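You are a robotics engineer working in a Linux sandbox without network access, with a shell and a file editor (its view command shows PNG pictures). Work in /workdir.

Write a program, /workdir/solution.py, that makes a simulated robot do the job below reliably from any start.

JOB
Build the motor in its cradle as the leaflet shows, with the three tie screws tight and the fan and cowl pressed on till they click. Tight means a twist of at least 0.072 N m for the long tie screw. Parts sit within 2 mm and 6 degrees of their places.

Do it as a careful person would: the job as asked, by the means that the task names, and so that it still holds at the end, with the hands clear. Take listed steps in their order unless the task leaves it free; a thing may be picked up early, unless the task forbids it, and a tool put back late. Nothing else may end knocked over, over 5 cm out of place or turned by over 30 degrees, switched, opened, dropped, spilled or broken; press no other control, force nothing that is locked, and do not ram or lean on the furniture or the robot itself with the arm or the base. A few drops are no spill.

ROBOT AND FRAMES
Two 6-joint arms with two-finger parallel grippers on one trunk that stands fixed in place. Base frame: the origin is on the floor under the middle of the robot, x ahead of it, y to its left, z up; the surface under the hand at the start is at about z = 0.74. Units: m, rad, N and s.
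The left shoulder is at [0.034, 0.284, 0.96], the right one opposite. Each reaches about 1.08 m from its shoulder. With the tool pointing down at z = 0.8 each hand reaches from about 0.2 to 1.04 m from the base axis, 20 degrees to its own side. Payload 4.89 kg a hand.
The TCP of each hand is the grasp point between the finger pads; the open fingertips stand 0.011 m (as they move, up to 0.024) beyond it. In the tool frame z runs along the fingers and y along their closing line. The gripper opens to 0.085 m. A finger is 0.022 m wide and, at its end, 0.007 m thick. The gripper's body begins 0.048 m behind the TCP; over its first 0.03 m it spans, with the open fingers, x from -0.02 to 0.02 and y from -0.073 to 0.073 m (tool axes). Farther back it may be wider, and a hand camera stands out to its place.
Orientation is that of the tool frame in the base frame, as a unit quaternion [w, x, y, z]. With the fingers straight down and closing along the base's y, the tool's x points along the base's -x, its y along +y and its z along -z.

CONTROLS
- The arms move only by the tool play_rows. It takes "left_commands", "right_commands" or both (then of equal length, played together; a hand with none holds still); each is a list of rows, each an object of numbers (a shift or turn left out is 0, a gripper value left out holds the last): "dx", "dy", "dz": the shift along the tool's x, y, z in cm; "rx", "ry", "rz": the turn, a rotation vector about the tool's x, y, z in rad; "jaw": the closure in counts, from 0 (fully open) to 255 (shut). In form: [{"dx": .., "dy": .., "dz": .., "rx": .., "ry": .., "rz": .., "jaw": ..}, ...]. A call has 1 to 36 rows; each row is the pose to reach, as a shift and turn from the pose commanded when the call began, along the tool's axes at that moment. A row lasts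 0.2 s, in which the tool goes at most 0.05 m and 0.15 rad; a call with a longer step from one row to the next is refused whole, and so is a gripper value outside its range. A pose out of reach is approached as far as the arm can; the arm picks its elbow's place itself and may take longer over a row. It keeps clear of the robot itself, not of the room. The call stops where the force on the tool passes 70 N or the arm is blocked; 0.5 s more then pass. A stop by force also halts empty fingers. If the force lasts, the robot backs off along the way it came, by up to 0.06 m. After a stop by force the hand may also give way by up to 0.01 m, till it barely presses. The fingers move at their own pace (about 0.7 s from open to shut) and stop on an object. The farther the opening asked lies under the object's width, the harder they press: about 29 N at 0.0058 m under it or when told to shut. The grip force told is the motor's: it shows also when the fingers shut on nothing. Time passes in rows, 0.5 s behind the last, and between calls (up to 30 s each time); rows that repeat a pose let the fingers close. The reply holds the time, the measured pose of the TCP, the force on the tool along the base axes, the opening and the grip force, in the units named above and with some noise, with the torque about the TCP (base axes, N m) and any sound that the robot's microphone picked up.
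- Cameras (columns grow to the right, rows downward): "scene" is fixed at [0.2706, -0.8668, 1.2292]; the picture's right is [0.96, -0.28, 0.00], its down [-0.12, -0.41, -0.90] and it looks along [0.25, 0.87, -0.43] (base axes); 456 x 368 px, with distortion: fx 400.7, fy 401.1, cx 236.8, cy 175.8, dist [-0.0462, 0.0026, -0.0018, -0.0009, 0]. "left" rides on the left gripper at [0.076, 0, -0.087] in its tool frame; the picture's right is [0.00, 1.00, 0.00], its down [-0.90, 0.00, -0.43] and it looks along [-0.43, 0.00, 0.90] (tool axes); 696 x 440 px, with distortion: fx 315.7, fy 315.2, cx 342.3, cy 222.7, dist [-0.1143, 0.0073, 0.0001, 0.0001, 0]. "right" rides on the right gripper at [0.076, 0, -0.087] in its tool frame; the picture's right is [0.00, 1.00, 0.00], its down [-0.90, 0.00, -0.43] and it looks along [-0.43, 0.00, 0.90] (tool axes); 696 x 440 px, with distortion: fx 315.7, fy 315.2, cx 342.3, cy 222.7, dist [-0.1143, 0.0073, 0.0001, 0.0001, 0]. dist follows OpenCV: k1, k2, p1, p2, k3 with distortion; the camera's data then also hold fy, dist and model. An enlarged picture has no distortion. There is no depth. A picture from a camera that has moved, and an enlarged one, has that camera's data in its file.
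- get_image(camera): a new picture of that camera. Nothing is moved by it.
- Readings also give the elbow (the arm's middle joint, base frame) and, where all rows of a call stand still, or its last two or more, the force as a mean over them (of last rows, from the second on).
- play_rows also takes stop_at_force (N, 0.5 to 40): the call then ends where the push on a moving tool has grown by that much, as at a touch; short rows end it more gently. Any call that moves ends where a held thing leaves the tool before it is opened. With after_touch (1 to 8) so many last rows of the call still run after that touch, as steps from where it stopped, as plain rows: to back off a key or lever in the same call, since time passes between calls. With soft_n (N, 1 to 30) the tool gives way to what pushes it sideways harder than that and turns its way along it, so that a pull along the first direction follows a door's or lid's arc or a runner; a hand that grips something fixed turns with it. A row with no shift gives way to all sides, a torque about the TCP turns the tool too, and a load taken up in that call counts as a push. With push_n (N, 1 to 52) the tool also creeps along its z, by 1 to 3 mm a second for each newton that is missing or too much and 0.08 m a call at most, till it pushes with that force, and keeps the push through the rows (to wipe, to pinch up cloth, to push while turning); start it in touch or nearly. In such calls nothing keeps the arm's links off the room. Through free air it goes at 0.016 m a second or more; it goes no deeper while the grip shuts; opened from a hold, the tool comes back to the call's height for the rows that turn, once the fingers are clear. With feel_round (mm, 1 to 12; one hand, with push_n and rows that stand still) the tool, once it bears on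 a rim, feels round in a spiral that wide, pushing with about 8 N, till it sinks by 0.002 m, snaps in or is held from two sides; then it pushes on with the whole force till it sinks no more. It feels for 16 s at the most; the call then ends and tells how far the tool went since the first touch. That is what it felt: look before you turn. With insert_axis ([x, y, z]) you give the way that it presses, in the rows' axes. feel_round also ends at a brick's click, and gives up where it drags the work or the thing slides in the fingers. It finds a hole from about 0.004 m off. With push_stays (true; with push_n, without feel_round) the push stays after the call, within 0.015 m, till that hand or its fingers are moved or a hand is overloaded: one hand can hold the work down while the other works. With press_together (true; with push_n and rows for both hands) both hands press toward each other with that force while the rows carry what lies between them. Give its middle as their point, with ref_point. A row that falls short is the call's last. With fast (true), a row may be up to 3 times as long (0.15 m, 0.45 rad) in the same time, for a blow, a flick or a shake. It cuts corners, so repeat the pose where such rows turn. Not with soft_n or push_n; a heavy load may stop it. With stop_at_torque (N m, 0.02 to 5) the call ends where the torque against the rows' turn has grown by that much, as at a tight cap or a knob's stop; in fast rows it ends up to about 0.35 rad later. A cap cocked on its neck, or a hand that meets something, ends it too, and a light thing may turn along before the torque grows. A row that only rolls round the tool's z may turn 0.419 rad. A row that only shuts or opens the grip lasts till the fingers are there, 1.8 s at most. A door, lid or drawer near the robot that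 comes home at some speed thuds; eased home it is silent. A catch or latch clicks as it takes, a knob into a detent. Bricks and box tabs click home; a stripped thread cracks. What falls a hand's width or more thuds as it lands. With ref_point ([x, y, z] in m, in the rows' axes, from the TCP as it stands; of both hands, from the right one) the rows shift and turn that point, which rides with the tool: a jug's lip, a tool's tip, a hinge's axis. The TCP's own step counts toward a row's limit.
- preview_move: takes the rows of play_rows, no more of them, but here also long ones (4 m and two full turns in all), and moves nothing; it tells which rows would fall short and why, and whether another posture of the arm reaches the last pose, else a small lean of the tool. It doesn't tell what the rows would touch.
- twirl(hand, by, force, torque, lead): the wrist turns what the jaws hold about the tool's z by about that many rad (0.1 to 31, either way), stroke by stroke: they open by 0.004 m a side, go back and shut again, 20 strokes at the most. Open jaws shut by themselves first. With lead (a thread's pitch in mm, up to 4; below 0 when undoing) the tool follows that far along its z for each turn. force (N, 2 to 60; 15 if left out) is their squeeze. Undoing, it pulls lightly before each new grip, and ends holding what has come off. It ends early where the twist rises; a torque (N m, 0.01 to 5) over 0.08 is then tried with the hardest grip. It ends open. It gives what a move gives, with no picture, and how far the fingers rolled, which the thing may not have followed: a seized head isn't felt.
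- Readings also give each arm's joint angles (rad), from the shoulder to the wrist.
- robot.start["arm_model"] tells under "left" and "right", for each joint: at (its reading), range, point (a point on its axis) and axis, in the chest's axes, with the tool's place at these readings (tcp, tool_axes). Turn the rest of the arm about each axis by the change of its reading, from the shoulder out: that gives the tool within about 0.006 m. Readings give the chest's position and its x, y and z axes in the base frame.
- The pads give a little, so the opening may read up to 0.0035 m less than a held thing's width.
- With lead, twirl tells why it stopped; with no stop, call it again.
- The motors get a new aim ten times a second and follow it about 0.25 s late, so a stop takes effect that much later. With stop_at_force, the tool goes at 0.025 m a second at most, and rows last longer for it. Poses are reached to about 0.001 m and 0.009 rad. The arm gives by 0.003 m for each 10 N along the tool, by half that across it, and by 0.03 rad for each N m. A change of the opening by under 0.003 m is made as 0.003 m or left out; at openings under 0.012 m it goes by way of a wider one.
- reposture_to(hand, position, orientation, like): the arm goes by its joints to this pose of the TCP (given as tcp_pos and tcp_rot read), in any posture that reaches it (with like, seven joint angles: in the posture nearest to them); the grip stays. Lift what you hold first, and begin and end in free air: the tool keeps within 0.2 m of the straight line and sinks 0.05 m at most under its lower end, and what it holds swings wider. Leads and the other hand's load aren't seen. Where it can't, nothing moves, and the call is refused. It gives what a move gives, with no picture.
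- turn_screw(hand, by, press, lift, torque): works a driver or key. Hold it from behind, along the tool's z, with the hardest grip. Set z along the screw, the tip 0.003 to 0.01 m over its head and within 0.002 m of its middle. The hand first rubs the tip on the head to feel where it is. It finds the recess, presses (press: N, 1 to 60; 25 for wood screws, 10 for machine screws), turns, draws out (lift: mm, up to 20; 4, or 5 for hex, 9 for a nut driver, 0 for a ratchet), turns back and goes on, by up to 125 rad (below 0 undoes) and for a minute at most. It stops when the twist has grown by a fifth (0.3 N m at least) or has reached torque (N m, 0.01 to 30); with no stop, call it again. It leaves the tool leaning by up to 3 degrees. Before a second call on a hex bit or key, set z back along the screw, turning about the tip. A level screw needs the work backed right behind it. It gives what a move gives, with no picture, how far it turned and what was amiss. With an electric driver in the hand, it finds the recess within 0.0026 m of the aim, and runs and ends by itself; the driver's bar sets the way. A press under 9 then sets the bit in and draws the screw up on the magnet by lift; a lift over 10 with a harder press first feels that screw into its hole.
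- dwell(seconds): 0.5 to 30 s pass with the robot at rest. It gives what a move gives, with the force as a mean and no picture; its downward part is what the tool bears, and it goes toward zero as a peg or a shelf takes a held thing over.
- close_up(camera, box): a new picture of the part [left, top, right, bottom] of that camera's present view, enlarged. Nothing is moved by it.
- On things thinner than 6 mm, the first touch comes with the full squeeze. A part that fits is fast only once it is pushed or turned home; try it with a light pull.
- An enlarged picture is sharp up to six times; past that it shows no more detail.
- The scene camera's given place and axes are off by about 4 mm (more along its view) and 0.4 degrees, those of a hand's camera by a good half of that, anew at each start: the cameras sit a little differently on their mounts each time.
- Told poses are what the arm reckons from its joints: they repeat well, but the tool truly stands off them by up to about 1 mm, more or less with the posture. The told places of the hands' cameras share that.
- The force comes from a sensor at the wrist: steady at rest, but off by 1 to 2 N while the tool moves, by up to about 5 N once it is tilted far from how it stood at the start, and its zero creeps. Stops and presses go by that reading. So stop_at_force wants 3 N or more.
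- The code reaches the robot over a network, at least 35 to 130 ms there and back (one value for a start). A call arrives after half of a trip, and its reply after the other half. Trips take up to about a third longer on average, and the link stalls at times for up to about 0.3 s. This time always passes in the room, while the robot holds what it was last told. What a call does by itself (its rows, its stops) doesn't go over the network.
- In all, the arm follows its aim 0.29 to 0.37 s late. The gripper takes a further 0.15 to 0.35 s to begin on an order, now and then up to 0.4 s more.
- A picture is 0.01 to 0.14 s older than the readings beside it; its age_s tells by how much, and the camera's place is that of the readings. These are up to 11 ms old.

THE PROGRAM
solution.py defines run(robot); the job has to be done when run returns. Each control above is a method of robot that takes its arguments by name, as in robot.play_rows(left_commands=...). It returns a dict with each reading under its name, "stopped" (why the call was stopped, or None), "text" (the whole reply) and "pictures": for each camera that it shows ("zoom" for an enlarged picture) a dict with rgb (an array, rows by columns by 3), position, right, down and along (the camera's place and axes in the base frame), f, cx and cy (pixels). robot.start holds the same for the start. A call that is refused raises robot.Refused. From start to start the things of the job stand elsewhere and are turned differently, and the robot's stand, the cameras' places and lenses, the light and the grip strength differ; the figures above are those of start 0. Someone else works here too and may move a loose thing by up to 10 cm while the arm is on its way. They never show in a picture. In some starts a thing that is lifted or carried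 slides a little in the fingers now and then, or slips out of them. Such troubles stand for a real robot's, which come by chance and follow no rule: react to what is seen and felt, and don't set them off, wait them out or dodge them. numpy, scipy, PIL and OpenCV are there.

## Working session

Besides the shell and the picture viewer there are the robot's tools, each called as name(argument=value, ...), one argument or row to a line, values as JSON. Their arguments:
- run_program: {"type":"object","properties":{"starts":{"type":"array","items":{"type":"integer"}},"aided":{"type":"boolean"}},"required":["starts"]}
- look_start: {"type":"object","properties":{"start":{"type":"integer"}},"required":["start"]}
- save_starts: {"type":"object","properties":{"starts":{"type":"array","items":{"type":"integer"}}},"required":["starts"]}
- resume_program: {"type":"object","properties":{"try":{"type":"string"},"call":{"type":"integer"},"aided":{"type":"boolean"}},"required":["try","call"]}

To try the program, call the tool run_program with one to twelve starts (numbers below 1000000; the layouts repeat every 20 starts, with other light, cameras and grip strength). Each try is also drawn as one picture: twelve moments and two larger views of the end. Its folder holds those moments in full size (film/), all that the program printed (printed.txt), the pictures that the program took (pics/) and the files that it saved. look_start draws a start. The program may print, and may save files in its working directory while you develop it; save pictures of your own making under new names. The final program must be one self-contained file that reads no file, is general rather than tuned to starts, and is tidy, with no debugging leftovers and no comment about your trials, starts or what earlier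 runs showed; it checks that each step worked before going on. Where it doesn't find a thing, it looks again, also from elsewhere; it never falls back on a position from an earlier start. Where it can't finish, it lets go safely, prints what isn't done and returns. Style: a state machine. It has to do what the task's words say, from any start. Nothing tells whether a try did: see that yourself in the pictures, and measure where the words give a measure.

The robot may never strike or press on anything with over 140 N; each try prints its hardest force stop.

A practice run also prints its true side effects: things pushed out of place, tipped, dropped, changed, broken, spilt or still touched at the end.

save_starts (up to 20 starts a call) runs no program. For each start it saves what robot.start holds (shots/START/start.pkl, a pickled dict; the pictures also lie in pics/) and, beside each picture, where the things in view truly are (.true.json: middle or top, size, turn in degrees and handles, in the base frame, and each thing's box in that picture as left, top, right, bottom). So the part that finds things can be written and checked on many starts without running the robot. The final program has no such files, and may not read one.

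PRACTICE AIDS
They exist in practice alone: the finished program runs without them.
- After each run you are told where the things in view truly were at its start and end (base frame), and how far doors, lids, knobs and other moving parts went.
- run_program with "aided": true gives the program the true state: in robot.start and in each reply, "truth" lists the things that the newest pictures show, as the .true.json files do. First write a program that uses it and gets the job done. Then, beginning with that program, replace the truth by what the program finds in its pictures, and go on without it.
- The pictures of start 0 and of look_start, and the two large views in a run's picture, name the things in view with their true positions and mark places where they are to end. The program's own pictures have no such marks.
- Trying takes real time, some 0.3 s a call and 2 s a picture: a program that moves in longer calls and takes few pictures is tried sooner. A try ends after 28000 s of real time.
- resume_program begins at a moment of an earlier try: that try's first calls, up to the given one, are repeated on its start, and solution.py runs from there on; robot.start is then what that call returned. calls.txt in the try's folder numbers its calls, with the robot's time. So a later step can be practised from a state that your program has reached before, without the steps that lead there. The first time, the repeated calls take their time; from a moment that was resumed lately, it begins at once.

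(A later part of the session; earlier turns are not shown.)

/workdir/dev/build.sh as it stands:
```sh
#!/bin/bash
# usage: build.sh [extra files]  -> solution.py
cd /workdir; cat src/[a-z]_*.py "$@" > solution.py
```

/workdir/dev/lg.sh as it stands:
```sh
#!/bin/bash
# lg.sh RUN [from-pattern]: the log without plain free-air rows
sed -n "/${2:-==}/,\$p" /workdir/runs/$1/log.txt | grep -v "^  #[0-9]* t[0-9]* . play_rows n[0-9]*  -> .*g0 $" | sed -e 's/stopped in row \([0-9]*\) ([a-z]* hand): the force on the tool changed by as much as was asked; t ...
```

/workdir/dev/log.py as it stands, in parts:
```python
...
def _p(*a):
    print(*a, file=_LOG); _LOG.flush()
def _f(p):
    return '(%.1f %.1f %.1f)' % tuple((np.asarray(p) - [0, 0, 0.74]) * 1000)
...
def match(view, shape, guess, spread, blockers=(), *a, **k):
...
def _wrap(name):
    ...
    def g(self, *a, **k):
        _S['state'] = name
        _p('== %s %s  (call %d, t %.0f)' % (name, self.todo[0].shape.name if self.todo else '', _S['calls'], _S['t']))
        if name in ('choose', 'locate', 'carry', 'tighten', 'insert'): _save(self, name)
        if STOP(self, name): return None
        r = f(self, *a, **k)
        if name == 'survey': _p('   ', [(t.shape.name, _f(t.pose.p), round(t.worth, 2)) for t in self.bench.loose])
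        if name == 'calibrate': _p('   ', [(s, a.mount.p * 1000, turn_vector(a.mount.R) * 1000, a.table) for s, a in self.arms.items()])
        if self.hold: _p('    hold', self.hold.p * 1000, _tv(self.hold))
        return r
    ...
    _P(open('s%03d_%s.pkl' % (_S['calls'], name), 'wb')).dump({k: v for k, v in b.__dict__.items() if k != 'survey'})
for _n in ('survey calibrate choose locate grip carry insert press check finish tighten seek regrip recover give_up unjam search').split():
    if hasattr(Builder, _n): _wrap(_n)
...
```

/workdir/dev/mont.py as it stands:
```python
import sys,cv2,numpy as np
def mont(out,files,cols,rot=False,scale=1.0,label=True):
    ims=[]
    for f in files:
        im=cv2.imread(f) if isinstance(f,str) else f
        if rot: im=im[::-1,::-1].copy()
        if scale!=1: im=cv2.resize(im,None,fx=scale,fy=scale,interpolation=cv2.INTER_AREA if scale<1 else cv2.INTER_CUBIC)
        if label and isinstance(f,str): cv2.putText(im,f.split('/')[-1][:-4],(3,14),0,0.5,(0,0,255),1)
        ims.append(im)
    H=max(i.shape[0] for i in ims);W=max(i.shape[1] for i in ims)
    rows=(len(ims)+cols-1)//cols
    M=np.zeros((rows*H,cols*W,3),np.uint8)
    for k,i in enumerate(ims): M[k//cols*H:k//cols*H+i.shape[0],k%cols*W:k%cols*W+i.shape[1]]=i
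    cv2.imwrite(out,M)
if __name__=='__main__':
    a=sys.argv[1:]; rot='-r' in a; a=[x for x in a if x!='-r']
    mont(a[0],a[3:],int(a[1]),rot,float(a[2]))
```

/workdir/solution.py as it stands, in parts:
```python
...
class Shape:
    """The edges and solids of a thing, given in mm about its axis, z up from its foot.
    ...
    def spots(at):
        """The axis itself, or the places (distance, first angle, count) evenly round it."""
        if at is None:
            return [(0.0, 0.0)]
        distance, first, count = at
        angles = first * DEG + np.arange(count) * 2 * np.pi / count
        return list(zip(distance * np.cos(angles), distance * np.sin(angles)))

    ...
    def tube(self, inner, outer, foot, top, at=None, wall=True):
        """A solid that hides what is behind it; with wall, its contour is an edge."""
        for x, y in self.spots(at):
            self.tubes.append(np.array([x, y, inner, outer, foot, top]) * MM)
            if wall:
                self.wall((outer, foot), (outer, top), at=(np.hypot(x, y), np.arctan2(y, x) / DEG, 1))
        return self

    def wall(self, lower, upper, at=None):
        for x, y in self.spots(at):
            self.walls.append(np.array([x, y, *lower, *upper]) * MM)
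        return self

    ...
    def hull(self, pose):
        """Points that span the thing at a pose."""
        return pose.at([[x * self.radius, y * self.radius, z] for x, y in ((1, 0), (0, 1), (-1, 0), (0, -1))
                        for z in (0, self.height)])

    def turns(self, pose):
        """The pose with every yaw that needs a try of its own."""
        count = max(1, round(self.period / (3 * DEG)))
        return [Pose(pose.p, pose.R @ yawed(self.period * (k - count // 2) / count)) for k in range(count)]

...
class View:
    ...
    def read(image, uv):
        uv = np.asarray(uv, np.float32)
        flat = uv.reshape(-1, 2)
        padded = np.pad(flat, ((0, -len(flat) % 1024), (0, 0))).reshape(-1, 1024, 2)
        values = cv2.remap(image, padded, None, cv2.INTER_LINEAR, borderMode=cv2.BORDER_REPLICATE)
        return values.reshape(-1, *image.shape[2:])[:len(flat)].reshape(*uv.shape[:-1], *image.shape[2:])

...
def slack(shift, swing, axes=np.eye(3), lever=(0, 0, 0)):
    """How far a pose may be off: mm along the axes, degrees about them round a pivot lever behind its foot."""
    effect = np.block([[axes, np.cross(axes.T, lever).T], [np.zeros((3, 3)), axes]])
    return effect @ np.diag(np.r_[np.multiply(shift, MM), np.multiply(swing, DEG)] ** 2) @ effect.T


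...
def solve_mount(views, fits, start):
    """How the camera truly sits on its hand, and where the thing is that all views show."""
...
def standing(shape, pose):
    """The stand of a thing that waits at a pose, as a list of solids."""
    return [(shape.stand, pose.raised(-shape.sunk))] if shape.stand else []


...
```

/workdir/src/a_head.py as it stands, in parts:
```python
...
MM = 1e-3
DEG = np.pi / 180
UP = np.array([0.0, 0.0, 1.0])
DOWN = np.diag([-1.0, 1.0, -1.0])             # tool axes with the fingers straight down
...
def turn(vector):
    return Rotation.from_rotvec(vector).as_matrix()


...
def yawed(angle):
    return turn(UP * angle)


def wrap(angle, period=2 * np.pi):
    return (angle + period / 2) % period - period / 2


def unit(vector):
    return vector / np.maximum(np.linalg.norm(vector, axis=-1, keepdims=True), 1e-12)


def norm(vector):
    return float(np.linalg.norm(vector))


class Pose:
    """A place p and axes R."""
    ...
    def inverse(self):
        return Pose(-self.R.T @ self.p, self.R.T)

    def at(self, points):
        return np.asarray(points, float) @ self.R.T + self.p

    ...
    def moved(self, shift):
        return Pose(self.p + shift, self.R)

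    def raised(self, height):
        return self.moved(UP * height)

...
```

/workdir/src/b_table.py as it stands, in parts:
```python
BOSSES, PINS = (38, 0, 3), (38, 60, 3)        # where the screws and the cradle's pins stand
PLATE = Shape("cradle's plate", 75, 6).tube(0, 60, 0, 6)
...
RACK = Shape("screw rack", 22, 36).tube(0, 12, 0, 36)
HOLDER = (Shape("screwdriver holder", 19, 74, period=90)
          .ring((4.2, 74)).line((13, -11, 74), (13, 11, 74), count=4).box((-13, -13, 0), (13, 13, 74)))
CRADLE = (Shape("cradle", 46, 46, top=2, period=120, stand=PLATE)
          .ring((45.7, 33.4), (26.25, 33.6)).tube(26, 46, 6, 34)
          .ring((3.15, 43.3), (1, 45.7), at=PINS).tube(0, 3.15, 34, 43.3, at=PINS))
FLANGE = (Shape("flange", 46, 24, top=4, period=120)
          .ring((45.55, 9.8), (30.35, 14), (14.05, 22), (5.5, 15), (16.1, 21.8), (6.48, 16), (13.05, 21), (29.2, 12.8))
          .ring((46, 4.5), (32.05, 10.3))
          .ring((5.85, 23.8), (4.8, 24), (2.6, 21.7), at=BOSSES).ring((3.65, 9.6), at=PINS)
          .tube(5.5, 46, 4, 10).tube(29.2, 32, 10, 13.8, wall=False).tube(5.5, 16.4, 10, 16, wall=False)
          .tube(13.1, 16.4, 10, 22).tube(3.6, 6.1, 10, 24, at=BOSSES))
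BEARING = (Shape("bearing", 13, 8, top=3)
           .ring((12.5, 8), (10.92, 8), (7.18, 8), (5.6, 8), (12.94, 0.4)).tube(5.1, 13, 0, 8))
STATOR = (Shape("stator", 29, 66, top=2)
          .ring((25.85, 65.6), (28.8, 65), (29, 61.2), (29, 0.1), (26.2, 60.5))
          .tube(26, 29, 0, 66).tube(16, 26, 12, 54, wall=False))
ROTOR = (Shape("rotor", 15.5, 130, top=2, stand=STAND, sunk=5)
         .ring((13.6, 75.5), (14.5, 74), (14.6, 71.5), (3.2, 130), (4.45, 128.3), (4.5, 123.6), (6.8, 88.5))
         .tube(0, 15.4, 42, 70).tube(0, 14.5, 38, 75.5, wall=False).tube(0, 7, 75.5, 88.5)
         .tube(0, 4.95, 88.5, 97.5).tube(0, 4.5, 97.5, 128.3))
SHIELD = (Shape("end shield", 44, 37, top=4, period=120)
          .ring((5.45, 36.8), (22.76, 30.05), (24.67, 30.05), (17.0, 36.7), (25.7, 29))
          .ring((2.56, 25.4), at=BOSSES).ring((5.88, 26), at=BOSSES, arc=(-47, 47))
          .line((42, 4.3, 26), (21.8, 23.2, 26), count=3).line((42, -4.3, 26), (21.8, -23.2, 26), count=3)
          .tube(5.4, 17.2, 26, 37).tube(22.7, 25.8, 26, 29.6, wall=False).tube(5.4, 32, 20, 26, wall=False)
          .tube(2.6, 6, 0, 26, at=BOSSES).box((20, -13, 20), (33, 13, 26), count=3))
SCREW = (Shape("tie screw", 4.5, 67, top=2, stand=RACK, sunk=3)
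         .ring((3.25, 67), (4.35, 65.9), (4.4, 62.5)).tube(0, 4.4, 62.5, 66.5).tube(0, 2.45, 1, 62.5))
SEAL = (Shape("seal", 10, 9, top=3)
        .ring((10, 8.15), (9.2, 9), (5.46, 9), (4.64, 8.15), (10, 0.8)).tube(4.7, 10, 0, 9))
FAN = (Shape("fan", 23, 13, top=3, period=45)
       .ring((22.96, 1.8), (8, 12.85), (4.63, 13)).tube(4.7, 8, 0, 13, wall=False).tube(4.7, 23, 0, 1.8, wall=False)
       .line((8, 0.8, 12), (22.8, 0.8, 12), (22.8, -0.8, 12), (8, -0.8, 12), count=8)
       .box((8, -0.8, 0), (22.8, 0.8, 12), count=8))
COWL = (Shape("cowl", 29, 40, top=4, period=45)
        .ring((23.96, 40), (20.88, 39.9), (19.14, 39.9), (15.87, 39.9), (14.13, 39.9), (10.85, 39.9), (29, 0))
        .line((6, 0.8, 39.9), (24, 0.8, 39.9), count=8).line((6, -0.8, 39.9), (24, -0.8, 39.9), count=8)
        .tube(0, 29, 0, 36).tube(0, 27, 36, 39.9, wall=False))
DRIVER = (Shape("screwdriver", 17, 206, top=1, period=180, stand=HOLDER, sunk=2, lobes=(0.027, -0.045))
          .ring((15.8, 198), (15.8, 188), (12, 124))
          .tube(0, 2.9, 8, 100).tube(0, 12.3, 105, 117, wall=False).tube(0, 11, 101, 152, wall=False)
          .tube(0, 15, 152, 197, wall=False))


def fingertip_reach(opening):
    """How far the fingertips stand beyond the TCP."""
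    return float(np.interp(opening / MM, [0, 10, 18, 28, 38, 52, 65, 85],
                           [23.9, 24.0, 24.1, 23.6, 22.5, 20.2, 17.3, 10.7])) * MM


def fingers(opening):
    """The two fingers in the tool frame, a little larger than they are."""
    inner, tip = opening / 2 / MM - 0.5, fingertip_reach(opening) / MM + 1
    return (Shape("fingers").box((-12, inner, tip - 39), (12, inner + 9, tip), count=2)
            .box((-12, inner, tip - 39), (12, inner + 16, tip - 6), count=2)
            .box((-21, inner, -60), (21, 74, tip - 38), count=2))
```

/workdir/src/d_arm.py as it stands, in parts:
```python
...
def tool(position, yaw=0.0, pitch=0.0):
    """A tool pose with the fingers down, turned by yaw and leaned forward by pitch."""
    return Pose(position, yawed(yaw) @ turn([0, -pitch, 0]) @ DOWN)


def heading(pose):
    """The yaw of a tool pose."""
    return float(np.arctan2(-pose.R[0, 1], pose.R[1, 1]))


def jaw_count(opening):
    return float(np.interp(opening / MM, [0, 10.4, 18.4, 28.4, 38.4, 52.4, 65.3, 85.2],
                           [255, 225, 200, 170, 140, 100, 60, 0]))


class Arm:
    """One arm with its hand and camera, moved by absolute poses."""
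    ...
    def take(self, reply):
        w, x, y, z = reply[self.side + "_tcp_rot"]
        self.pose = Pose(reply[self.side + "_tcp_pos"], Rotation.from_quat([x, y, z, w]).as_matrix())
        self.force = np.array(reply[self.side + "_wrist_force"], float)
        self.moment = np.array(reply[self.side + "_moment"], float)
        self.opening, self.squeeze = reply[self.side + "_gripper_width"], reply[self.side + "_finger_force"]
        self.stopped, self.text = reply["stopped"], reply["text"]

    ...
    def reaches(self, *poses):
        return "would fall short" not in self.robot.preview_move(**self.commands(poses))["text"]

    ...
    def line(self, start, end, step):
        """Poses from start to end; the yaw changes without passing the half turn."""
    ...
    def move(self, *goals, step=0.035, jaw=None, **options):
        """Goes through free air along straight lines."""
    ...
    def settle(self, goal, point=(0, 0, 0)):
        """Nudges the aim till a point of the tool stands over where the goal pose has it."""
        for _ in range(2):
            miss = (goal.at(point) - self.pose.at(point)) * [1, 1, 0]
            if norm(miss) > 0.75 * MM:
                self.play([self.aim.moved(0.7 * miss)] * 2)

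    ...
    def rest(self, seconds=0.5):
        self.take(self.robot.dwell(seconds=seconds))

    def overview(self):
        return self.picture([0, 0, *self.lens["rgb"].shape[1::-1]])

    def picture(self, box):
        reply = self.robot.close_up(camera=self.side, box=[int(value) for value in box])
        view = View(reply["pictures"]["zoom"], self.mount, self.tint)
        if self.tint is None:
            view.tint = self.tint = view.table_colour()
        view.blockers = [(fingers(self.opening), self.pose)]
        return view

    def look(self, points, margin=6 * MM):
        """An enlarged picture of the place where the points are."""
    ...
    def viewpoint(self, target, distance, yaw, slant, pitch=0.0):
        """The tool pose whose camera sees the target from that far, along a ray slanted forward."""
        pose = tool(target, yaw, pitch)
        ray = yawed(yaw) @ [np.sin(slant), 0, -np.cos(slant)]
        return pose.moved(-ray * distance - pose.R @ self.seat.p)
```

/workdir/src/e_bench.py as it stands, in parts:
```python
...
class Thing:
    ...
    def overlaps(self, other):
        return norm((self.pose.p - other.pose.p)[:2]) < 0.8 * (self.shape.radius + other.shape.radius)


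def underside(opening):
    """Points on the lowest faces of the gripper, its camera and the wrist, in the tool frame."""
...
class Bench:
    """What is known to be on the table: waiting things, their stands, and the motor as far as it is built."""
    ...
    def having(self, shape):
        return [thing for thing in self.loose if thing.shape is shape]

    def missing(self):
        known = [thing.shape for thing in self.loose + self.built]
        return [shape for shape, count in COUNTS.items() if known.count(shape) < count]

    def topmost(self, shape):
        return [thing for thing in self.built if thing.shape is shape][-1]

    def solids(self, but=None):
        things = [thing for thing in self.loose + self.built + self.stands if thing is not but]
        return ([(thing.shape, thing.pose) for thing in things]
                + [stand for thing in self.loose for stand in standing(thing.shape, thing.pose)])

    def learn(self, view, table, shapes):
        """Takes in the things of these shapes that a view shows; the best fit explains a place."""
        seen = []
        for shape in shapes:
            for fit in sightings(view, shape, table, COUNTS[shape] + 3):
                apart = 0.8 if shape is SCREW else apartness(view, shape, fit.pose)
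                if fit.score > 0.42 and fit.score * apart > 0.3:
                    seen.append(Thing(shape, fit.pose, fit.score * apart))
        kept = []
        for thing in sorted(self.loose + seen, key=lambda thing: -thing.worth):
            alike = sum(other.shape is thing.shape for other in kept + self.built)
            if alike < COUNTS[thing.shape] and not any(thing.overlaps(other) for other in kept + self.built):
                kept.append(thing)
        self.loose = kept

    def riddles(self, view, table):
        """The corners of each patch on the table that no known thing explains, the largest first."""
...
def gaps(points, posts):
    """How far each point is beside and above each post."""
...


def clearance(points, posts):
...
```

```bash
cd /workdir; cp src/f_task.py dev/f_task_old.py; python3 - <<'E'
s=open('src/b_table.py').read()
s=s.replace('''          .tube(0, 2.9, 8, 100).tube(0, 12.3, 105, 117, wall=False).tube(0, 11, 101, 152, wall=False)
          .tube(0, 15, 152, 197, wall=False))''','''          .tube(0, 2.9, 8, 100).tube(0, 12.3, 105, 117, wall=False).tube(0, 11, 101, 152, wall=False)
          .tube(0, 15, 152, 197, wall=False))
BIT = (Shape("screwdriver's tip", 6, 20).line((0, 2.8, 3), (0.7, 0.7, 0.7), (2.8, 0, 3), count=4)
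       .wall((2.9, 3), (2.9, 22)).tube(0, 2.9, 12, 100, wall=False))''')
s=s.replace('''HOLDER = (Shape("screwdriver holder", 19, 74, period=90)''','''HOLDER = (Shape("screwdriver holder", 19, 74)''')
open('src/b_table.py','w').write(s)

s=open('src/e_bench.py').read()
s=s.replace('''        return [thing for thing in self.built if thing.shape is shape][-1]''','''        return [thing for thing in self.stands + self.built if thing.shape is shape][-1]''')
open('src/e_bench.py','w').write(s)
E
cat > src/f_task.py <<'E'

# ---------------------------------------------------------------------- steps

class Step:
    """How one part is taken and set.  Lengths are given in mm, angles in degrees.

    width, tips: the width that is gripped and the fingertips' height on the part.
    spare, pinch: how much wider than that the fingers open, and how much narrower they are told to shut.
    grips: the first hand yaw against the part that leaves the fingers room, and how it repeats.
    base, spot: the thing that it is aimed at, and the place on that.
    seat, lead: the height of its foot over the table when set, and how much higher it first meets its base.
    short: how far over its seat it may be let go.
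    press: the opening and the force with which the fingertips push it home.
    """

    def __init__(self, shape, width, tips, base, seat, lead, short=2, grips=(0, 0), spot=(0, 0), press=None,
                 spare=14, pinch=9):
        self.shape, self.base, self.press = shape, base, press
        self.width, self.tips, self.seat, self.lead, self.short = np.array([width, tips, seat, lead, short]) * MM
        self.grips, self.spot = np.multiply(grips, DEG), np.array([*spot, 0]) * MM
        self.opening, self.shut = (width + spare) * MM, (width - pinch) * MM


STEPS = [
    Step(FLANGE, 32.8, 14.8, CRADLE, 31, 11, grips=(0, 60), spare=10),
    Step(BEARING, 26, 2.5, FLANGE, 47, 6, short=5.5, press=(12, 25)),
    Step(STATOR, 58, 48, FLANGE, 41, 14),
    Step(ROTOR, 9, 105, STATOR, 15.3, 92),
    Step(BEARING, 26, 2.5, ROTOR, 103.8, 42, short=12, press=(12, 25)),
    Step(SHIELD, 34.4, 31, ROTOR, 87, 39),
    *(Step(SCREW, 8.8, 60.5, SHIELD, 54.5, 59, spot=spot) for spot in Shape.spots(BOSSES)),
    Step(DRIVER, 30, 160, HOLDER, 2, 72, short=4, grips=(0, 90), pinch=30),
    Step(SEAL, 20, 2, ROTOR, 124, 22, short=22, press=(12, 25), pinch=1.6),
    Step(FAN, 46, 2, ROTOR, 133, 13, short=13, grips=(22.5, 45), press=(12, 30)),
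    Step(COWL, 58, 20, SHIELD, 113, 34, short=15, press=(0, 30)),
]
LOOKOUTS = [(0.36, 0.24, 1.12), (0.45, 0.2, 1.14), (0.4, 0.38, 1.1), (0.4, 0.08, 1.1)]
PARK = (0.38, 0.58, 1.12)
CALIBRATION = [(0.26, 0, 0, 0), (0.2, 0, 12, 0), (0.21, 90, 30, 0), (0.21, -90, 10, 0), (0.23, 130, 35, 0),
               (0.24, 45, 55, 30), (0.22, 0, 35, 0)]      # distance, yaw, slant and pitch of the views of the cradle
LEANS = np.array([0, -12, 12, -20, 20, -30, 30]) * DEG    # for a part too near the arm's base for an upright hand
SURE = 0.3                                                # the score of a fit that can be trusted
SCREW_SEAT, RECESS = 50 * MM, 4 * MM                      # a tight screw's foot over the table; the tip's depth in it
TWIST = 0.12                                              # N m, well over what counts as tight
SETBACKS = 8                                              # how many one step may have


class Trouble(Exception):
    """Something that the job can't go on with."""


class Builder:
    """The state machine: each state is a method that returns the next state."""

    def __init__(self, robot):
        self.robot = robot
        self.arms = {side: Arm(robot, side) for side in ("left", "right")}
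        self.arm = self.arms["left"]
        self.bench = Bench()
        self.todo = list(STEPS)
        self.thing = None                                  # the part in work
        self.hold = None                                   # its pose in the tool frame while it is held
        self.lean = 0.0                                    # the hand's pitch for taking it
        self.slack_screws = []
        self.setbacks = 0

    def run(self):
        state = self.survey
        try:
            while state:
                state = state()
        except (Trouble, self.robot.Refused) as trouble:
            self.give_up(trouble)

    @property
    def step(self):
        return self.todo[0]

    def again(self, state, why):
        """Counts a setback and goes on with the state that mends it."""
        why = f"the {self.step.shape.name} {why}"
        self.setbacks += 1
        if self.setbacks > SETBACKS:
            raise Trouble(why)
        print(why + "; trying again")
        return state

    # ------------------------------------------------------------ moving about

    def mirrored(self, place):
        return tool(np.multiply(place, [1, 1 if self.arm.side == "left" else -1, 1]))

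    def use(self, side):
        """Hands the work to an arm and parks the other."""
        if side != self.arm.side:
            self.travel(self.mirrored(PARK))
            self.arm = self.arms[side]

    def travel(self, goal, opening=None):
        """Goes up as far as the things on the way need, across, and down to the goal."""
        arm, posts = self.arm, self.bench.posts(self.thing if self.hold else None)
        body = underside(max(arm.opening, opening or 0))
        if self.hold:
            body = np.vstack([body, self.thing.shape.hull(self.hold)])
        level = max(arm.aim.p[2], goal.p[2])
        for pose in arm.line(arm.aim, goal, 0.015):
            points = pose.at(body)
            beside, above = gaps(points, posts)
            level = max(level, pose.p[2] + 10 * MM - above[beside < 15 * MM].min(initial=1.0))
        way = [pose.raised(level - pose.p[2]) for pose in (arm.aim, goal)] + [goal]
        return arm.move(*way, jaw=None if opening is None else jaw_count(opening))

    def measure(self, thing, shift, reach, swing=(0.2, 0.2, 4)):
        """Fits a thing anew near where it was; a sure fit replaces its pose."""
        view = self.arm.look(thing.shape.hull(thing.pose), reach + 3 * MM)
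        if self.hold:
            view.blockers.append((self.thing.shape, self.held()))
        variants = thing.shape.turns(thing.pose) if reach > 10 * MM else None
        fit = match(view, thing.shape, thing.pose, slack(shift, swing), self.bench.solids(thing), reach, variants)
        if fit.score > SURE:
            thing.pose = fit.pose
        return fit.score > SURE

    # ------------------------------------------------------- getting to know it

    def scan(self, shapes):
        """Looks for things from where the hand is: widely first, then closely at what is left unexplained."""
        arm, bench = self.arm, self.bench
        wide = arm.picture([110, 0, 574, 293])
        bench.learn(wide, arm.table, [shape for shape in shapes if shape not in (SCREW, DRIVER)])
        if set(shapes) & set(bench.missing()):
            bench.learn(arm.overview(), arm.table, [shape for shape in bench.missing() if shape is not SCREW])
        for corners in bench.riddles(wide, arm.table)[:4]:
            if set(shapes) & set(bench.missing()):
                bench.learn(arm.look(corners, 10 * MM), arm.table, bench.missing())

    def survey(self):
        for place in LOOKOUTS:
            for side in self.arms:
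                if self.bench.missing():
                    self.use(side)
                    self.travel(self.mirrored(place), 0.085)
                    self.scan(self.bench.missing())
        if self.bench.missing():
            raise Trouble("not found: " + ", ".join(shape.name for shape in self.bench.missing()))
        return self.choose if self.bench.built else self.calibrate

    def search(self):
        """Looks for a part that is gone, first from over its last place."""
        arm, thing = self.arm, self.thing
        if thing in self.bench.loose:
            self.bench.loose.remove(thing)
        self.hold = None
        self.travel(tool([max(thing.pose.p[0], 0.36), thing.pose.p[1], arm.table + 0.3]), 0.085)
        self.scan([thing.shape])
        return self.survey

    def calibrate(self):
        """Finds how each camera sits on its hand from views of the cradle."""
        cradle = self.bench.having(CRADLE)[0]
        for side in ("right", "left"):
            self.use(side)
            arm, views, fits = self.arm, [], []
            for distance, yaw, slant, pitch in CALIBRATION:
                angles = np.array([yaw if side == "right" else -yaw, slant, pitch]) * DEG
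                pose = arm.viewpoint(cradle.pose.at(UP * 0.034), distance, *angles)
                if clearance(pose.at(underside(arm.opening)), self.bench.posts()) < 12 * MM or not self.travel(pose):
                    continue
                view = arm.look(CRADLE.hull(cradle.pose), 8 * MM)
                fit = match(view, CRADLE, cradle.pose, slack((3, 3, 3), (0.3, 0.3, 3)), self.bench.solids(cradle), 9 * MM)
                if fit.score > SURE:
                    views.append(view)
                    fits.append(fit)
            if len(views) < 3:
                raise Trouble("the cradle doesn't show well enough to calibrate the cameras")
            arm.mount, cradle.pose = solve_mount(views, fits, cradle.pose)
            arm.table = cradle.pose.p[2]
        self.bench.loose.remove(cradle)
        self.bench.built.append(cradle)
        self.bench.stands.append(Thing(PLATE, cradle.pose))
        return self.choose

    # ---------------------------------------------------------- taking a part

    def choose(self):
        if not self.todo:
            return self.finish
        self.thing = self.bench.having(self.step.shape)[0]
        self.use("left" if self.thing.pose.p[1] > 0 else "right")
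        self.thing.pose.p[2] = self.arm.table + self.step.shape.sunk
        for self.lean in LEANS:
            hand = self.grip_pose()
            if self.arm.reaches(hand.raised(0.2), hand.moved([-10 * MM, 0, 0])):
                return self.locate
        raise Trouble(f"the {self.step.shape.name} is out of reach")

    def grip_pose(self):
        """The hand's pose on the part that leaves most room and turns the wrist least."""
        step, pose = self.step, self.thing.pose
        first, period = step.grips
        yaws = wrap(pose.yaw + first, period) + period * np.arange(-3, 4) if period else np.arange(-6, 7) * 15 * DEG
        posts, body = self.bench.posts(self.thing), underside(step.opening)
        tips = max(step.tips, 1 * MM + 11 * MM * abs(np.sin(self.lean)))
        poses = [fingertips(pose.p + UP * tips, step.width, yaw, self.lean) for yaw in yaws if abs(yaw) < 100 * DEG]
        return min(poses, key=lambda hand: abs(heading(hand)) * MM - min(clearance(hand.at(body), posts), 12 * MM))

    def locate(self):
        step, thing = self.step, self.thing
        top = thing.shape.height - step.tips
        for height, shift, reach in ((max(top + 30 * MM, 85 * MM - step.tips), 3, 14 * MM), (top + 14 * MM, 2, 4 * MM)):
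            self.travel(self.grip_pose().raised(height), step.opening)
            if not self.measure(thing, (shift, shift, 0.3), reach):
                return self.again(self.search, "isn't where it was")
        return self.grip

    def grip(self):
        arm, step, thing = self.arm, self.step, self.thing
        goal = self.grip_pose()
        above = goal.raised(arm.aim.p[2] - goal.p[2])
        arm.move(above)
        if not arm.move(goal, step=0.005, stop_at_force=6):
            arm.move(above)
            return self.again(self.choose, "is in the fingers' way")
        arm.settle(goal)
        arm.grip(step.shut)
        if not self.gripping():
            arm.grip(step.opening)
            arm.move(above)
            return self.again(self.choose, "didn't come between the fingers")
        self.hold = arm.pose.inverse() * thing.pose
        self.hold.p[1] -= self.hold.at(UP * step.tips)[1]
        self.bench.take(thing)
        arm.move(arm.aim.raised((thing.shape.stand.height if thing.shape.stand else 0) + 10 * MM), step=0.01)
        return self.set_down if self.lean else self.aim_driver if thing.shape is DRIVER else self.carry

    def gripping(self):
        return abs(self.arm.opening - self.step.width + 1.5 * MM) < 3 * MM and self.arm.squeeze > 3

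    def held(self):
        return self.arm.pose * self.hold

    def check_hold(self):
        """Measures how the part sits in the fingers.  Returns whether it shows there."""
        arm, step = self.arm, self.step
        pivot = UP * (step.tips + (20 if step.shape is DRIVER else 3) * MM)
        spread = slack((1, 0.3, 0.5), (0.3, 1, 2), arm.pose.R, -pivot)
        fit = match(arm.look(step.shape.hull(self.held()), 3 * MM), step.shape, self.held(), spread)
        if fit.score > SURE and step.shape is DRIVER:
            tip = match(arm.look(BIT.hull(fit.pose)), BIT, fit.pose, slack((2, 1, 0.1), (0.1, 0.1, 0.1), arm.pose.R))
            fit.pose = swung(fit.pose, pivot, tip.pose.p) if tip.score > SURE else fit.pose
        if fit.score > SURE:
            self.hold = arm.pose.inverse() * fit.pose
        return fit.score > SURE

    def lower(self, depth):
        """Goes down till the part meets more than the fingers can push without sliding on it."""
        self.arm.move(self.arm.aim.raised(-depth), step=0.0015, stop_at_force=max(0.38 * self.arm.squeeze, 4))
        self.arm.rest()

    def let_go(self):
        self.thing.pose, self.hold = self.held(), None
        self.arm.grip(self.step.opening)

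    def set_down(self):
        """Stands the part on a free place of the table where an upright hand can take it."""
        arm, step, thing = self.arm, self.step, self.thing
        for place in self.bench.free_places(self.held().p, thing.shape.radius + 25 * MM)[:40]:
            foot = np.array([*place, arm.table])
            if not arm.reaches(tool(foot + UP * 0.2), tool(foot + [-25 * MM, 0, 20 * MM])):
                continue
            self.travel(Pose(foot + UP * 15 * MM, yawed(self.held().yaw)) * self.hold.inverse())
            self.lower(20 * MM)
            if self.held().p[2] < arm.table + 3 * MM:
                self.let_go()
                thing.pose = Pose(thing.pose.p, yawed(thing.pose.yaw))
                self.bench.loose.append(thing)
                arm.move(arm.aim.raised(thing.shape.height + 15 * MM - step.tips))
                return self.choose
            arm.move(arm.aim.raised(30 * MM))
        raise Trouble(f"there is no place to put the {thing.shape.name} down")

    # --------------------------------------------------------- setting a part

    def place(self):
        """The pose that the part is to have, but for a yaw that it may differ by."""
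        step, base = self.step, self.bench.topmost(self.step.base)
        mouth = min(self.arm.table + step.seat + step.lead - base.pose.p[2], base.shape.height)
        keyed = self.bench.topmost({SHIELD: FLANGE, DRIVER: HOLDER}.get(step.shape, CRADLE))
        return Pose([*base.pose.at(step.spot + UP * mouth)[:2], self.arm.table + step.seat], yawed(keyed.pose.yaw))

    def hand_for(self, height):
        """The hand's pose that holds the part upright over its place, that high over its seat."""
        step, place = self.step, self.place()
        yaw = -heading(self.hold.inverse())
        if step.shape.period:
            yaw += wrap(place.yaw - yaw, step.shape.period)
        elif step.spot.any():
            yaw += wrap(np.arctan2(step.spot[1], step.spot[0]) + self.bench.topmost(step.base).pose.yaw, np.pi)
        return Pose(place.p + UP * height, yawed(yaw)) * self.hold.inverse()

    def carry(self):
        """Brings the part over its place; on the way both are measured."""
        arm, step = self.arm, self.step
        self.check_hold()
        hand = self.hand_for(max(step.lead + 25 * MM, 0.08 - step.seat))
        self.travel(hand.moved(-hand.R[:, 0] * (25 if step.shape is DRIVER else 50) * MM))
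        self.measure(self.bench.topmost(step.base), (1, 1, 0.3), 3 * MM, swing=(0.2, 0.2, 1))
        self.travel(self.hand_for(step.lead + 8 * MM))
        if not self.gripping():
            return self.again(self.search, "has slipped out of the fingers")
        if not self.check_hold():
            raise Trouble("the " + step.shape.name + " doesn't show in the fingers")
        return self.insert

    def insert(self):
        arm, step = self.arm, self.step
        start = self.hand_for(step.lead + 3 * MM)
        arm.move(start, step=0.01)
        arm.settle(start, self.hold.p)
        self.lower(step.lead + 11 * MM)
        if self.held().p[2] - self.place().p[2] > step.short:
            arm.move(start, step=0.01)
            return self.again(self.carry, "doesn't go in")
        self.let_go()
        (self.bench.loose if step.shape is DRIVER else self.bench.built).append(self.thing)
        return self.press if step.press else self.check

    def press(self):
        arm, step, thing = self.arm, self.step, self.thing
        opening, force = step.press[0] * MM, step.press[1]
        start = fingertips(thing.pose.at(UP * (thing.shape.height + 5 * MM)), opening, heading(arm.aim))
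        arm.move(start)
        arm.grip(opening)
        arm.move(start.raised(-step.short - 15 * MM), step=0.001, stop_at_force=force)
        arm.rest()
        thing.pose.p[2] = arm.pose.p[2] - fingertip_reach(arm.opening) - thing.shape.height
        return self.check

    def check(self):
        arm, step, thing = self.arm, self.step, self.thing
        arm.move(arm.aim.raised(max(thing.shape.height, step.lead) + 25 * MM - step.tips))
        arm.grip(0.07)
        thing.pose.p[2] = arm.table + step.seat
        self.measure(thing, (2, 2, 2), 6 * MM)
        if step.shape is SCREW:
            self.slack_screws.append(step)
        if step.shape is not DRIVER or not self.slack_screws:
            self.todo.pop(0)
            self.setbacks = 0
        return self.choose

    # ------------------------------------------------------------ the screws

    def over_screw(self, height):
        """The upright hand's pose with the driver's tip that high over the top of a loose screw."""
        step = self.slack_screws[0]
        head = self.bench.topmost(SHIELD).pose.at(step.spot + UP * 26 * MM)
        head[2] = self.arm.table + step.seat + SCREW.height + height
        return tool(head - DOWN @ self.hold.p)

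    def aim_driver(self):
        if not self.slack_screws:
            return self.carry
        self.travel(self.over_screw(22 * MM))
        if not self.gripping():
            return self.again(self.search, "has slipped out of the fingers")
        if not self.check_hold():
            raise Trouble("the screwdriver doesn't show in the fingers")
        return self.tighten

    def tighten(self):
        arm, start = self.arm, self.over_screw(5 * MM)
        arm.move(start, step=0.005, stop_at_force=4)
        arm.settle(start, self.hold.p)
        for _ in range(5):
            arm.turn_screw(by=60, press=10, lift=4, torque=TWIST)
            if arm.stopped:
                break
        depth = arm.table + SCREW_SEAT + SCREW.height - RECESS - self.held().p[2]
        tight = "twist has grown" in (arm.stopped or "") and depth > -2 * MM
        if tight:
            arm.move(tool([*start.at(self.hold.p)[:2], arm.pose.p[2]], heading(arm.pose)), step=0.002)
            self.hold = swung(self.hold, UP * (self.step.tips + 20 * MM), self.hold.p * UP)
        arm.move(tool(arm.aim.p + UP * 20 * MM, heading(arm.aim)), step=0.005)
        if not tight:
            return self.again(self.aim_driver, "didn't get the screw tight")
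        self.slack_screws.pop(0)
        return self.aim_driver

    # -------------------------------------------------------------- the ends

    def finish(self):
        self.travel(self.mirrored(PARK))
        print("The motor is built.")

    def give_up(self, trouble):
        print(f"Stopped: {trouble}. Not done: " + ", ".join(step.shape.name for step in self.todo))


def run(robot):
    Builder(robot).run()
E
python3 - <<'E'
s=open('/workdir/src/d_arm.py').read()
s=s.replace('''def heading(pose):''','''def fingertips(point, opening, yaw, pitch=0.0):
    """The tool pose that has the middle between its fingertips at a point."""
    return tool(point, yaw, pitch) * Pose(-UP * fingertip_reach(opening))


def heading(pose):''')
s=s.replace('''    def overview(self):''','''    def turn_screw(self, **options):
        self.take(self.robot.turn_screw(hand=self.side, **options))
        self.aim = self.pose

    def overview(self):''')
open('/workdir/src/d_arm.py','w').write(s)
s=open('/workdir/src/a_head.py').read()
s=s.rstrip('\n')+'''


def swung(pose, pivot, foot):
    """The pose, swung about a point of its own till its foot points at a place."""
    middle = pose.at(pivot)
    axes = turn(np.cross(unit(pose.p - middle), unit(foot - middle))) @ pose.R
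    return Pose(middle - axes @ pivot, axes)

'''
open('/workdir/src/a_head.py','w').write(s)
s=open('/workdir/src/e_bench.py').read()
s=s.replace('''    def learn(self, view''','''    def take(self, thing):
        """Notes that a thing has left its place, and that its stand stays."""
        self.loose.remove(thing)
        for stand in (Thing(*solid) for solid in standing(thing.shape, thing.pose)):
            if not any(stand.overlaps(other) for other in self.stands):
                self.stands.append(stand)

    def free_places(self, near, room):
        """Places on the table with that much room round them, the nearest first."""
        grid = np.mgrid[0.33:0.52:0.02, -0.44:0.45:0.02].reshape(2, -1).T
        grid = grid[gaps(np.column_stack([grid, 0 * grid[:, 0]]), self.posts())[0].min(1) > room]
        return grid[np.argsort(np.linalg.norm(grid - near[:2], axis=1))]

    def learn(self, view''')
open('/workdir/src/e_bench.py','w').write(s)
s=open('/workdir/dev/log.py').read()
s=s.replace("'survey calibrate choose locate grip carry insert press check finish tighten seek regrip recover give_up unjam search'","'survey calibrate choose locate grip carry insert press check finish tighten aim_driver set_down give_up search right_up'")
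s=s.replace("('choose', 'locate', 'carry', 'tighten', 'insert')","('choose', 'locate', 'carry', 'aim_driver', 'insert', 'search', 'press')")
s=s.replace("def _f(p):","_print = print\ndef print(*a, **k):\n    _print(*a, **k)\n    if not k: _p('!!', *a)\ndef _f(p):")
open('/workdir/dev/log.py','w').write(s)
E
cat > dev/cfg.py <<'E'
RESUME = '/workdir/runs/018_start0/s228_choose.pkl'
def HOOK(b):
    b.todo=STEPS[9:]; b.slack_screws=STEPS[6:9]; b.setbacks=0; b.lean=0.
def STOP(b, name): return False
E
dev/build.sh dev/log.py dev/cfg.py; python3 -c "import ast;ast.parse(open('solution.py').read())"
```

```text
(no output)
```

resume_program(
  try="018_start0",
  call=228,
  aided=true,
)

```text
start 0: the program ran to its end; ended at 786 s after 66 calls; force stops 0; side effects: mo driver is still touched; picture: runs/023_start0/film.png
truly, at the start (base frame, m): round motor flange middle [0.356, 0.097, 0.752], turned -95.0 degrees; small sealed bearing middle [0.336, 0.321, 0.744], turned -122.0 degrees; small sealed bearing middle [0.413, 0.394, 0.744], turned -104.0 degrees; finned motor stator middle [0.567, 0.148, 0.773], turned -80.0 degrees; motor rotor middle [0.495, 0.315, 0.81], turned -90.0 degrees; motor end shield middle [0.358, -0.033, 0.759], turned -105.0 degrees; rubber shaft seal middle [0.423, -0.266, 0.744], turned -88.0 degrees; long tie screw middle [0.525, -0.127, 0.776], turned -90.0 degrees; long tie screw middle [0.525, -0.165, 0.776], turned -90.0 degrees; long tie screw middle [0.525, -0.203, 0.776], turned -90.0 degrees; cooling fan middle [0.38, -0.164, 0.746], turned -120.0 degrees; fan cowl middle [0.363, -0.362, 0.76], turned -114.0 degrees; cross screwdriver middle [0.518, -0.295, 0.845], turned 102.0 degrees; masking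 tape middle [0.805, -0.335, 0.752], turned -84.0 degrees; marker pen middle [0.805, -0.505, 0.749], turned -25.0 degrees; leaflet middle [0.784, 0.003, 0.873], turned -85.0 degrees
truly, at the end (base frame, m): round motor flange middle [0.455, 0.025, 0.783], turned -90.0 degrees; finned motor stator middle [0.455, 0.025, 0.814], turned -81.0 degrees; motor rotor middle [0.455, 0.025, 0.82], turned -91.0 degrees; motor end shield middle [0.462, 0.025, 0.847], turned -91.0 degrees; rubber shaft seal middle [0.423, -0.266, 0.744], turned -88.0 degrees; long tie screw middle [0.493, 0.025, 0.823], turned -137.0 degrees; long tie screw middle [0.436, 0.058, 0.828], turned -106.0 degrees; long tie screw middle [0.436, -0.007, 0.828], turned -16.0 degrees; cooling fan middle [0.38, -0.164, 0.746], turned -120.0 degrees; fan cowl middle [0.363, -0.362, 0.76], turned -114.0 degrees; cross screwdriver middle [0.488, 0.025, 0.976], turned 168.0 degrees; leaflet middle [0.784, 0.003, 0.873], turned -85.0 degrees
the screwdriver didn't get the screw tight; trying again
the screwdriver didn't get the screw tight; trying again
the screwdriver didn't get the screw tight; trying again
the screwdriver didn't get the screw tight; trying again
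the screwdriver didn't get the screw tight; trying again
the screwdriver didn't get the screw tight; trying again
the screwdriver didn't get the screw tight; trying again
the screwdriver didn't get the screw tight; trying again
Stopped: the screwdriver didn't get the screw tight. Not done: screwdriver, seal, fan, cowl
calls 294 t 785.6 todo ['screwdriver', 'seal', 'fan', 'cowl']
```

```bash
cd /workdir; dev/lg.sh 023_start0 "#237" 300 | sed "s/{'by.*}//" | grep -E "turn_screw|fit|hold|sf4" | head -44;  python3 dev/mont.py v/a.png 4 0.5 $(ls runs/023_start0/m*tip.jpg | head -8)
```

```text
    hold [  0.77   0.02 183.23] (-0.3 -0.0)
   fit m003 screwdriver score 0.47 at (494.6 26.0 144.5) yaw -0.1 tilt (0.0 -0.1) moved [0.05 0.56 0.24] dyaw -0.4 check_hold
   fit m004 screwdriver's tip score 0.51 at (492.5 26.5 144.5) yaw -0.1 tilt (0.0 -0.1) moved [-2.11  0.47 -0.01] dyaw 0.0 check_hold
    hold [  2.83   1.06 182.96] (-0.9 -0.2)
  #241 t427 r n5 sf4 -> (496.8 23.6 310.1) h0.2 lean(0.2 0.1) F[-0.4, -0.4, -0.6] w29.9 g29 
  #242 t486 r turn_screw n0  -> (492.8 24.9 305.1) h-98.3 lean(-0.4 -1.3) F[-0.3, -0.5, -0.8] w29.9 g29 turned: 11.449
  #243 t540 r turn_screw n0  -> (492.9 23.2 304.4) h-102.3 lean(-0.6 -1.3) F[-0.3, -0.2, -1.1] w29.6 g29 turned: 13.718
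  #244 t596 r turn_screw n0  -> (493.9 23.5 298.9) h8.3 lean(2.3 0.5) F[-0.4, -0.1, 0.5] w29.6 g29 turned: 12.811 | stopped: the twist has grown
    hold [  2.83   1.06 182.96] (-0.9 -0.2)
   fit m005 screwdriver score 0.50 at (492.5 24.6 144.6) yaw 3.0 tilt (1.1 -0.1) moved [-1.87 -0.78 -0.  ] dyaw 3.4 check_hold
   fit m006 screwdriver's tip score 0.48 at (490.0 25.2 144.6) yaw 3.0 tilt (1.1 -0.1) moved [-2.53  0.7   0.  ] dyaw 0.0 check_hold
    hold [  7.23   0.97 182.9 ] (-1.9 -0.2)
  #249 t602 r n5 sf4 -> (501.4 24.1 310.1) h-0.2 lean(0.0 0.1) F[-0.6, -0.3, -0.9] w29.6 g29 
  #250 t616 r turn_screw n0  -> (494.9 25.0 298.9) h86.1 lean(-0.3 2.1) F[-0.6, -0.3, 0.8] w29.6 g29 turned: 0.052 | stopped: the twist has grown
    hold [  7.23   0.97 182.9 ] (-1.9 -0.2)
   fit m007 screwdriver score 0.53 at (497.0 25.5 144.5) yaw 6.0 tilt (1.1 0.1) moved [2.12 0.01 0.08] dyaw 2.4 check_hold
   fit m008 screwdriver's tip score 0.58 at (494.3 25.8 144.5) yaw 6.0 tilt (1.1 0.1) moved [-2.64  0.33 -0.01] dyaw 0.0 check_hold
    hold [  7.74   1.32 182.74] (-2.0 -0.3)
  #255 t623 r n5 sf4 -> (502.7 25.0 309.6) h-0.0 lean(0.1 -0.2) F[-0.6, -0.2, -1.2] w29.6 g29 
  #257 t640 r turn_screw n0  -> (493.9 24.8 299.0) h75.8 lean(0.7 2.1) F[-0.1, -0.4, 0.6] w29.6 g29 turned: 0.07 | stopped: the twist has grown
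    hold [  7.74   1.32 182.74] (-2.0 -0.3)
   fit m009 screwdriver score 0.56 at (497.1 24.8 144.5) yaw 7.3 tilt (1.0 0.1) moved [ 2.71 -0.76  0.09] dyaw 1.6 check_hold
   fit m010 screwdriver's tip score 0.59 at (494.3 25.2 144.5) yaw 7.3 tilt (1.0 0.1) moved [-2.82  0.41 -0.01] dyaw 0.0 check_hold
    hold [  7.85   0.96 182.58] (-2.0 -0.2)
  #262 t647 r n5 sf4 -> (501.9 24.9 309.7) h0.2 lean(0.0 -0.2) F[-0.5, -0.5, -0.7] w29.6 g29 
  #263 t661 r turn_screw n0  -> (493.9 24.3 299.0) h66.1 lean(1.0 2.2) F[-0.4, -0.1, 0.4] w29.6 g30 turned: 0.052 | stopped: the twist has grown
    hold [  7.85   0.96 182.58] (-2.0 -0.2)
   fit m011 screwdriver score 0.54 at (497.2 24.9 143.9) yaw 8.2 tilt (1.1 -0.0) moved [ 2.94 -0.51  0.08] dyaw 0.9 check_hold
   fit m012 screwdriver's tip score 0.60 at (494.3 25.2 143.9) yaw 8.2 tilt (1.1 -0.0) moved [-2.94  0.31  0.  ] dyaw -0.0 check_hold
    hold [  7.85   0.77 182.41] (-2.0 -0.1)
  #268 t668 r n5 sf4 -> (502.5 24.6 309.7) h0.2 lean(-0.1 -0.0) F[-0.2, -0.2, -0.6] w29.6 g29 
  #269 t683 r turn_screw n0  -> (495.8 24.8 298.8) h58.2 lean(0.7 2.0) F[-0.7, -0.2, -0.4] w29.6 g29 turned: 0.052 | stopped: the twist has grown
    hold [  7.85   0.77 182.41] (-2.0 -0.1)
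   fit m013 screwdriver score 0.56 at (496.8 24.7 144.1) yaw 8.7 tilt (1.3 0.2) moved [ 2.4  -0.15 -0.1 ] dyaw 0.6 check_hold
   fit m014 screwdriver's tip score 0.61 at (493.7 25.2 144.1) yaw 8.7 tilt (1.3 0.2) moved [-3.04  0.44 -0.  ] dyaw 0.0 check_hold
    hold [  8.49   1.06 182.43] (-2.2 -0.1)
  #274 t690 r n5 sf4 -> (503.1 24.4 309.8) h0.2 lean(0.0 -0.2) F[-0.5, -0.3, -0.8] w29.6 g28 
  #275 t709 r turn_screw n0  -> (495.7 23.4 298.9) h-37.8 lean(1.5 -1.5) F[-0.5, -0.6, 0.5] w29.6 g29 turned: 1.344 | stopped: the twist has grown
    hold [  8.49   1.06 182.43] (-2.2 -0.1)
   fit m015 screwdriver score 0.54 at (497.3 24.8 144.2) yaw 8.4 tilt (1.6 -0.2) moved [ 2.09 -0.84 -0.1 ] dyaw 0.1 check_hold
   fit m016 screwdriver's tip score 0.60 at (494.2 25.1 144.2) yaw 8.4 tilt (1.6 -0.2) moved [-3.14  0.29  0.  ] dyaw -0.0 check_hold
    hold [  9.53   0.51 182.41] (-2.6 -0.0)
  #280 t715 r n5 sf4 -> (504.1 24.9 309.7) h0.2 lean(-0.1 0.1) F[-0.5, -0.5, -0.7] w29.6 g28 
  #281 t731 r turn_screw n0  -> (494.0 25.2 298.9) h45.3 lean(2.0 1.8) F[-0.4, 0.0, 0.8] w29.6 g29 turned: 0.052 | stopped: the twist has grown
```

View /workdir/v/a.png

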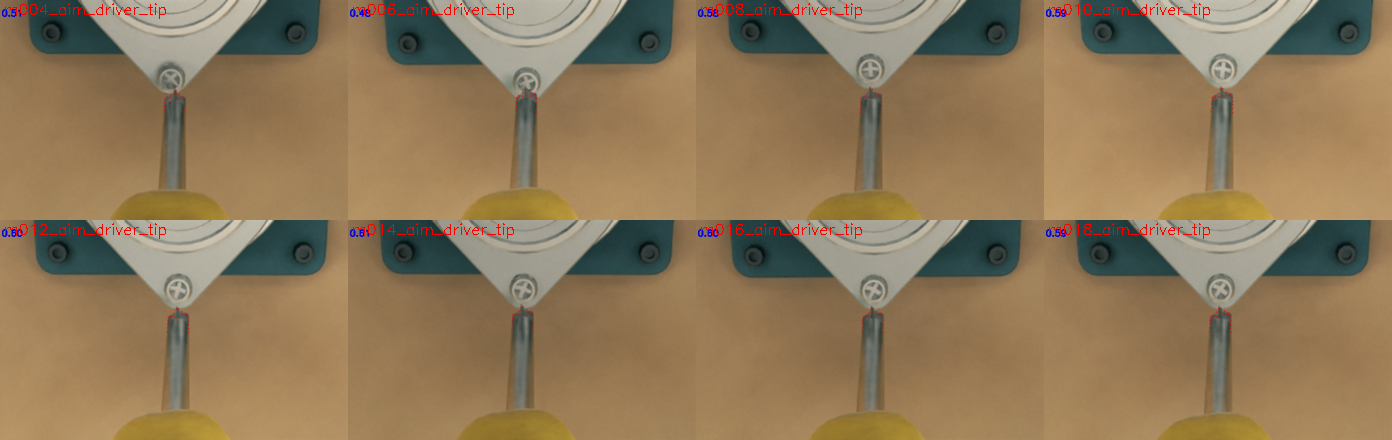

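```bash
cd /workdir; grep -ic -E "sound|crack|click" runs/023_start0/log.txt; python3 - <<'E'
s=open('src/f_task.py').read()
s=s.replace('''SCREW_SEAT, RECESS = 50 * MM, 4 * MM                      # a tight screw's foot over the table; the tip's depth in it
''','''RUN_DOWN = 4.2 * MM                                       # in a screw that is home, the tip lies this much under a loose one's top
''')
s=s.replace('''        depth = arm.table + SCREW_SEAT + SCREW.height - RECESS - self.held().p[2]
        tight = "twist has grown" in (arm.stopped or "") and depth > -2 * MM
''','''        tight = "twist has grown" in (arm.stopped or "") and arm.pose.p[2] < self.over_screw(-RUN_DOWN).p[2]
''')
s=s.replace("self.over_screw(5 * MM)","self.over_screw(4 * MM)")
s=s.replace('''            self.slack_screws.append(step)
''','''            self.slack_screws = 2 * list(dict.fromkeys(self.slack_screws + [step]))
''')
open('src/f_task.py','w').write(s)
s=open('src/b_table.py').read()
s=s.replace("(12, 124))","(12, 126))")
open('src/b_table.py','w').write(s)
E
sed -i 's/STEPS\[6:9\]/STEPS[6:9]*2/' dev/cfg.py; dev/build.sh dev/log.py dev/cfg.py
```

```text
0
```

resume_program(
  try="018_start0",
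  call=228,
  aided=true,
)

```text
start 0: the program ran to its end; ended at 816 s after 47 calls; force stops 0; side effects: mo driver is still touched; picture: runs/024_start0/film.png
truly, at the start (base frame, m): round motor flange middle [0.356, 0.097, 0.752], turned -95.0 degrees; small sealed bearing middle [0.336, 0.321, 0.744], turned -122.0 degrees; small sealed bearing middle [0.413, 0.394, 0.744], turned -104.0 degrees; finned motor stator middle [0.567, 0.148, 0.773], turned -80.0 degrees; motor rotor middle [0.495, 0.315, 0.81], turned -90.0 degrees; motor end shield middle [0.358, -0.033, 0.759], turned -105.0 degrees; rubber shaft seal middle [0.423, -0.266, 0.744], turned -88.0 degrees; long tie screw middle [0.525, -0.127, 0.776], turned -90.0 degrees; long tie screw middle [0.525, -0.165, 0.776], turned -90.0 degrees; long tie screw middle [0.525, -0.203, 0.776], turned -90.0 degrees; cooling fan middle [0.38, -0.164, 0.746], turned -120.0 degrees; fan cowl middle [0.363, -0.362, 0.76], turned -114.0 degrees; cross screwdriver middle [0.518, -0.295, 0.845], turned 102.0 degrees; masking tape middle [0.805, -0.335, 0.752], turned -84.0 degrees; marker pen middle [0.805, -0.505, 0.749], turned -25.0 degrees; leaflet middle [0.784, 0.003, 0.873], turned -85.0 degrees
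truly, at the end (base frame, m): round motor flange middle [0.455, 0.025, 0.783], turned -90.0 degrees; finned motor stator middle [0.455, 0.025, 0.814], turned -80.0 degrees; motor rotor middle [0.456, 0.025, 0.82], turned -90.0 degrees; motor end shield middle [0.462, 0.025, 0.847], turned -90.0 degrees; rubber shaft seal middle [0.423, -0.266, 0.744], turned -88.0 degrees; long tie screw middle [0.493, 0.025, 0.823], turned -66.0 degrees; long tie screw middle [0.436, 0.058, 0.828], turned -104.0 degrees; long tie screw middle [0.436, -0.008, 0.828], turned -29.0 degrees; cooling fan middle [0.38, -0.164, 0.746], turned -120.0 degrees; fan cowl middle [0.363, -0.362, 0.76], turned -114.0 degrees; cross screwdriver middle [0.431, 0.063, 0.982], turned 126.0 degrees; leaflet middle [0.784, 0.003, 0.873], turned -85.0 degrees
the screwdriver didn't get the screw tight; trying again
the screwdriver didn't get the screw tight; trying again
the screwdriver didn't get the screw tight; trying again
the screwdriver didn't get the screw tight; trying again
Stopped: the screwdriver doesn't show in the fingers. Not done: screwdriver, seal, fan, cowl
calls 275 t 816.1 todo ['screwdriver', 'seal', 'fan', 'cowl']
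```

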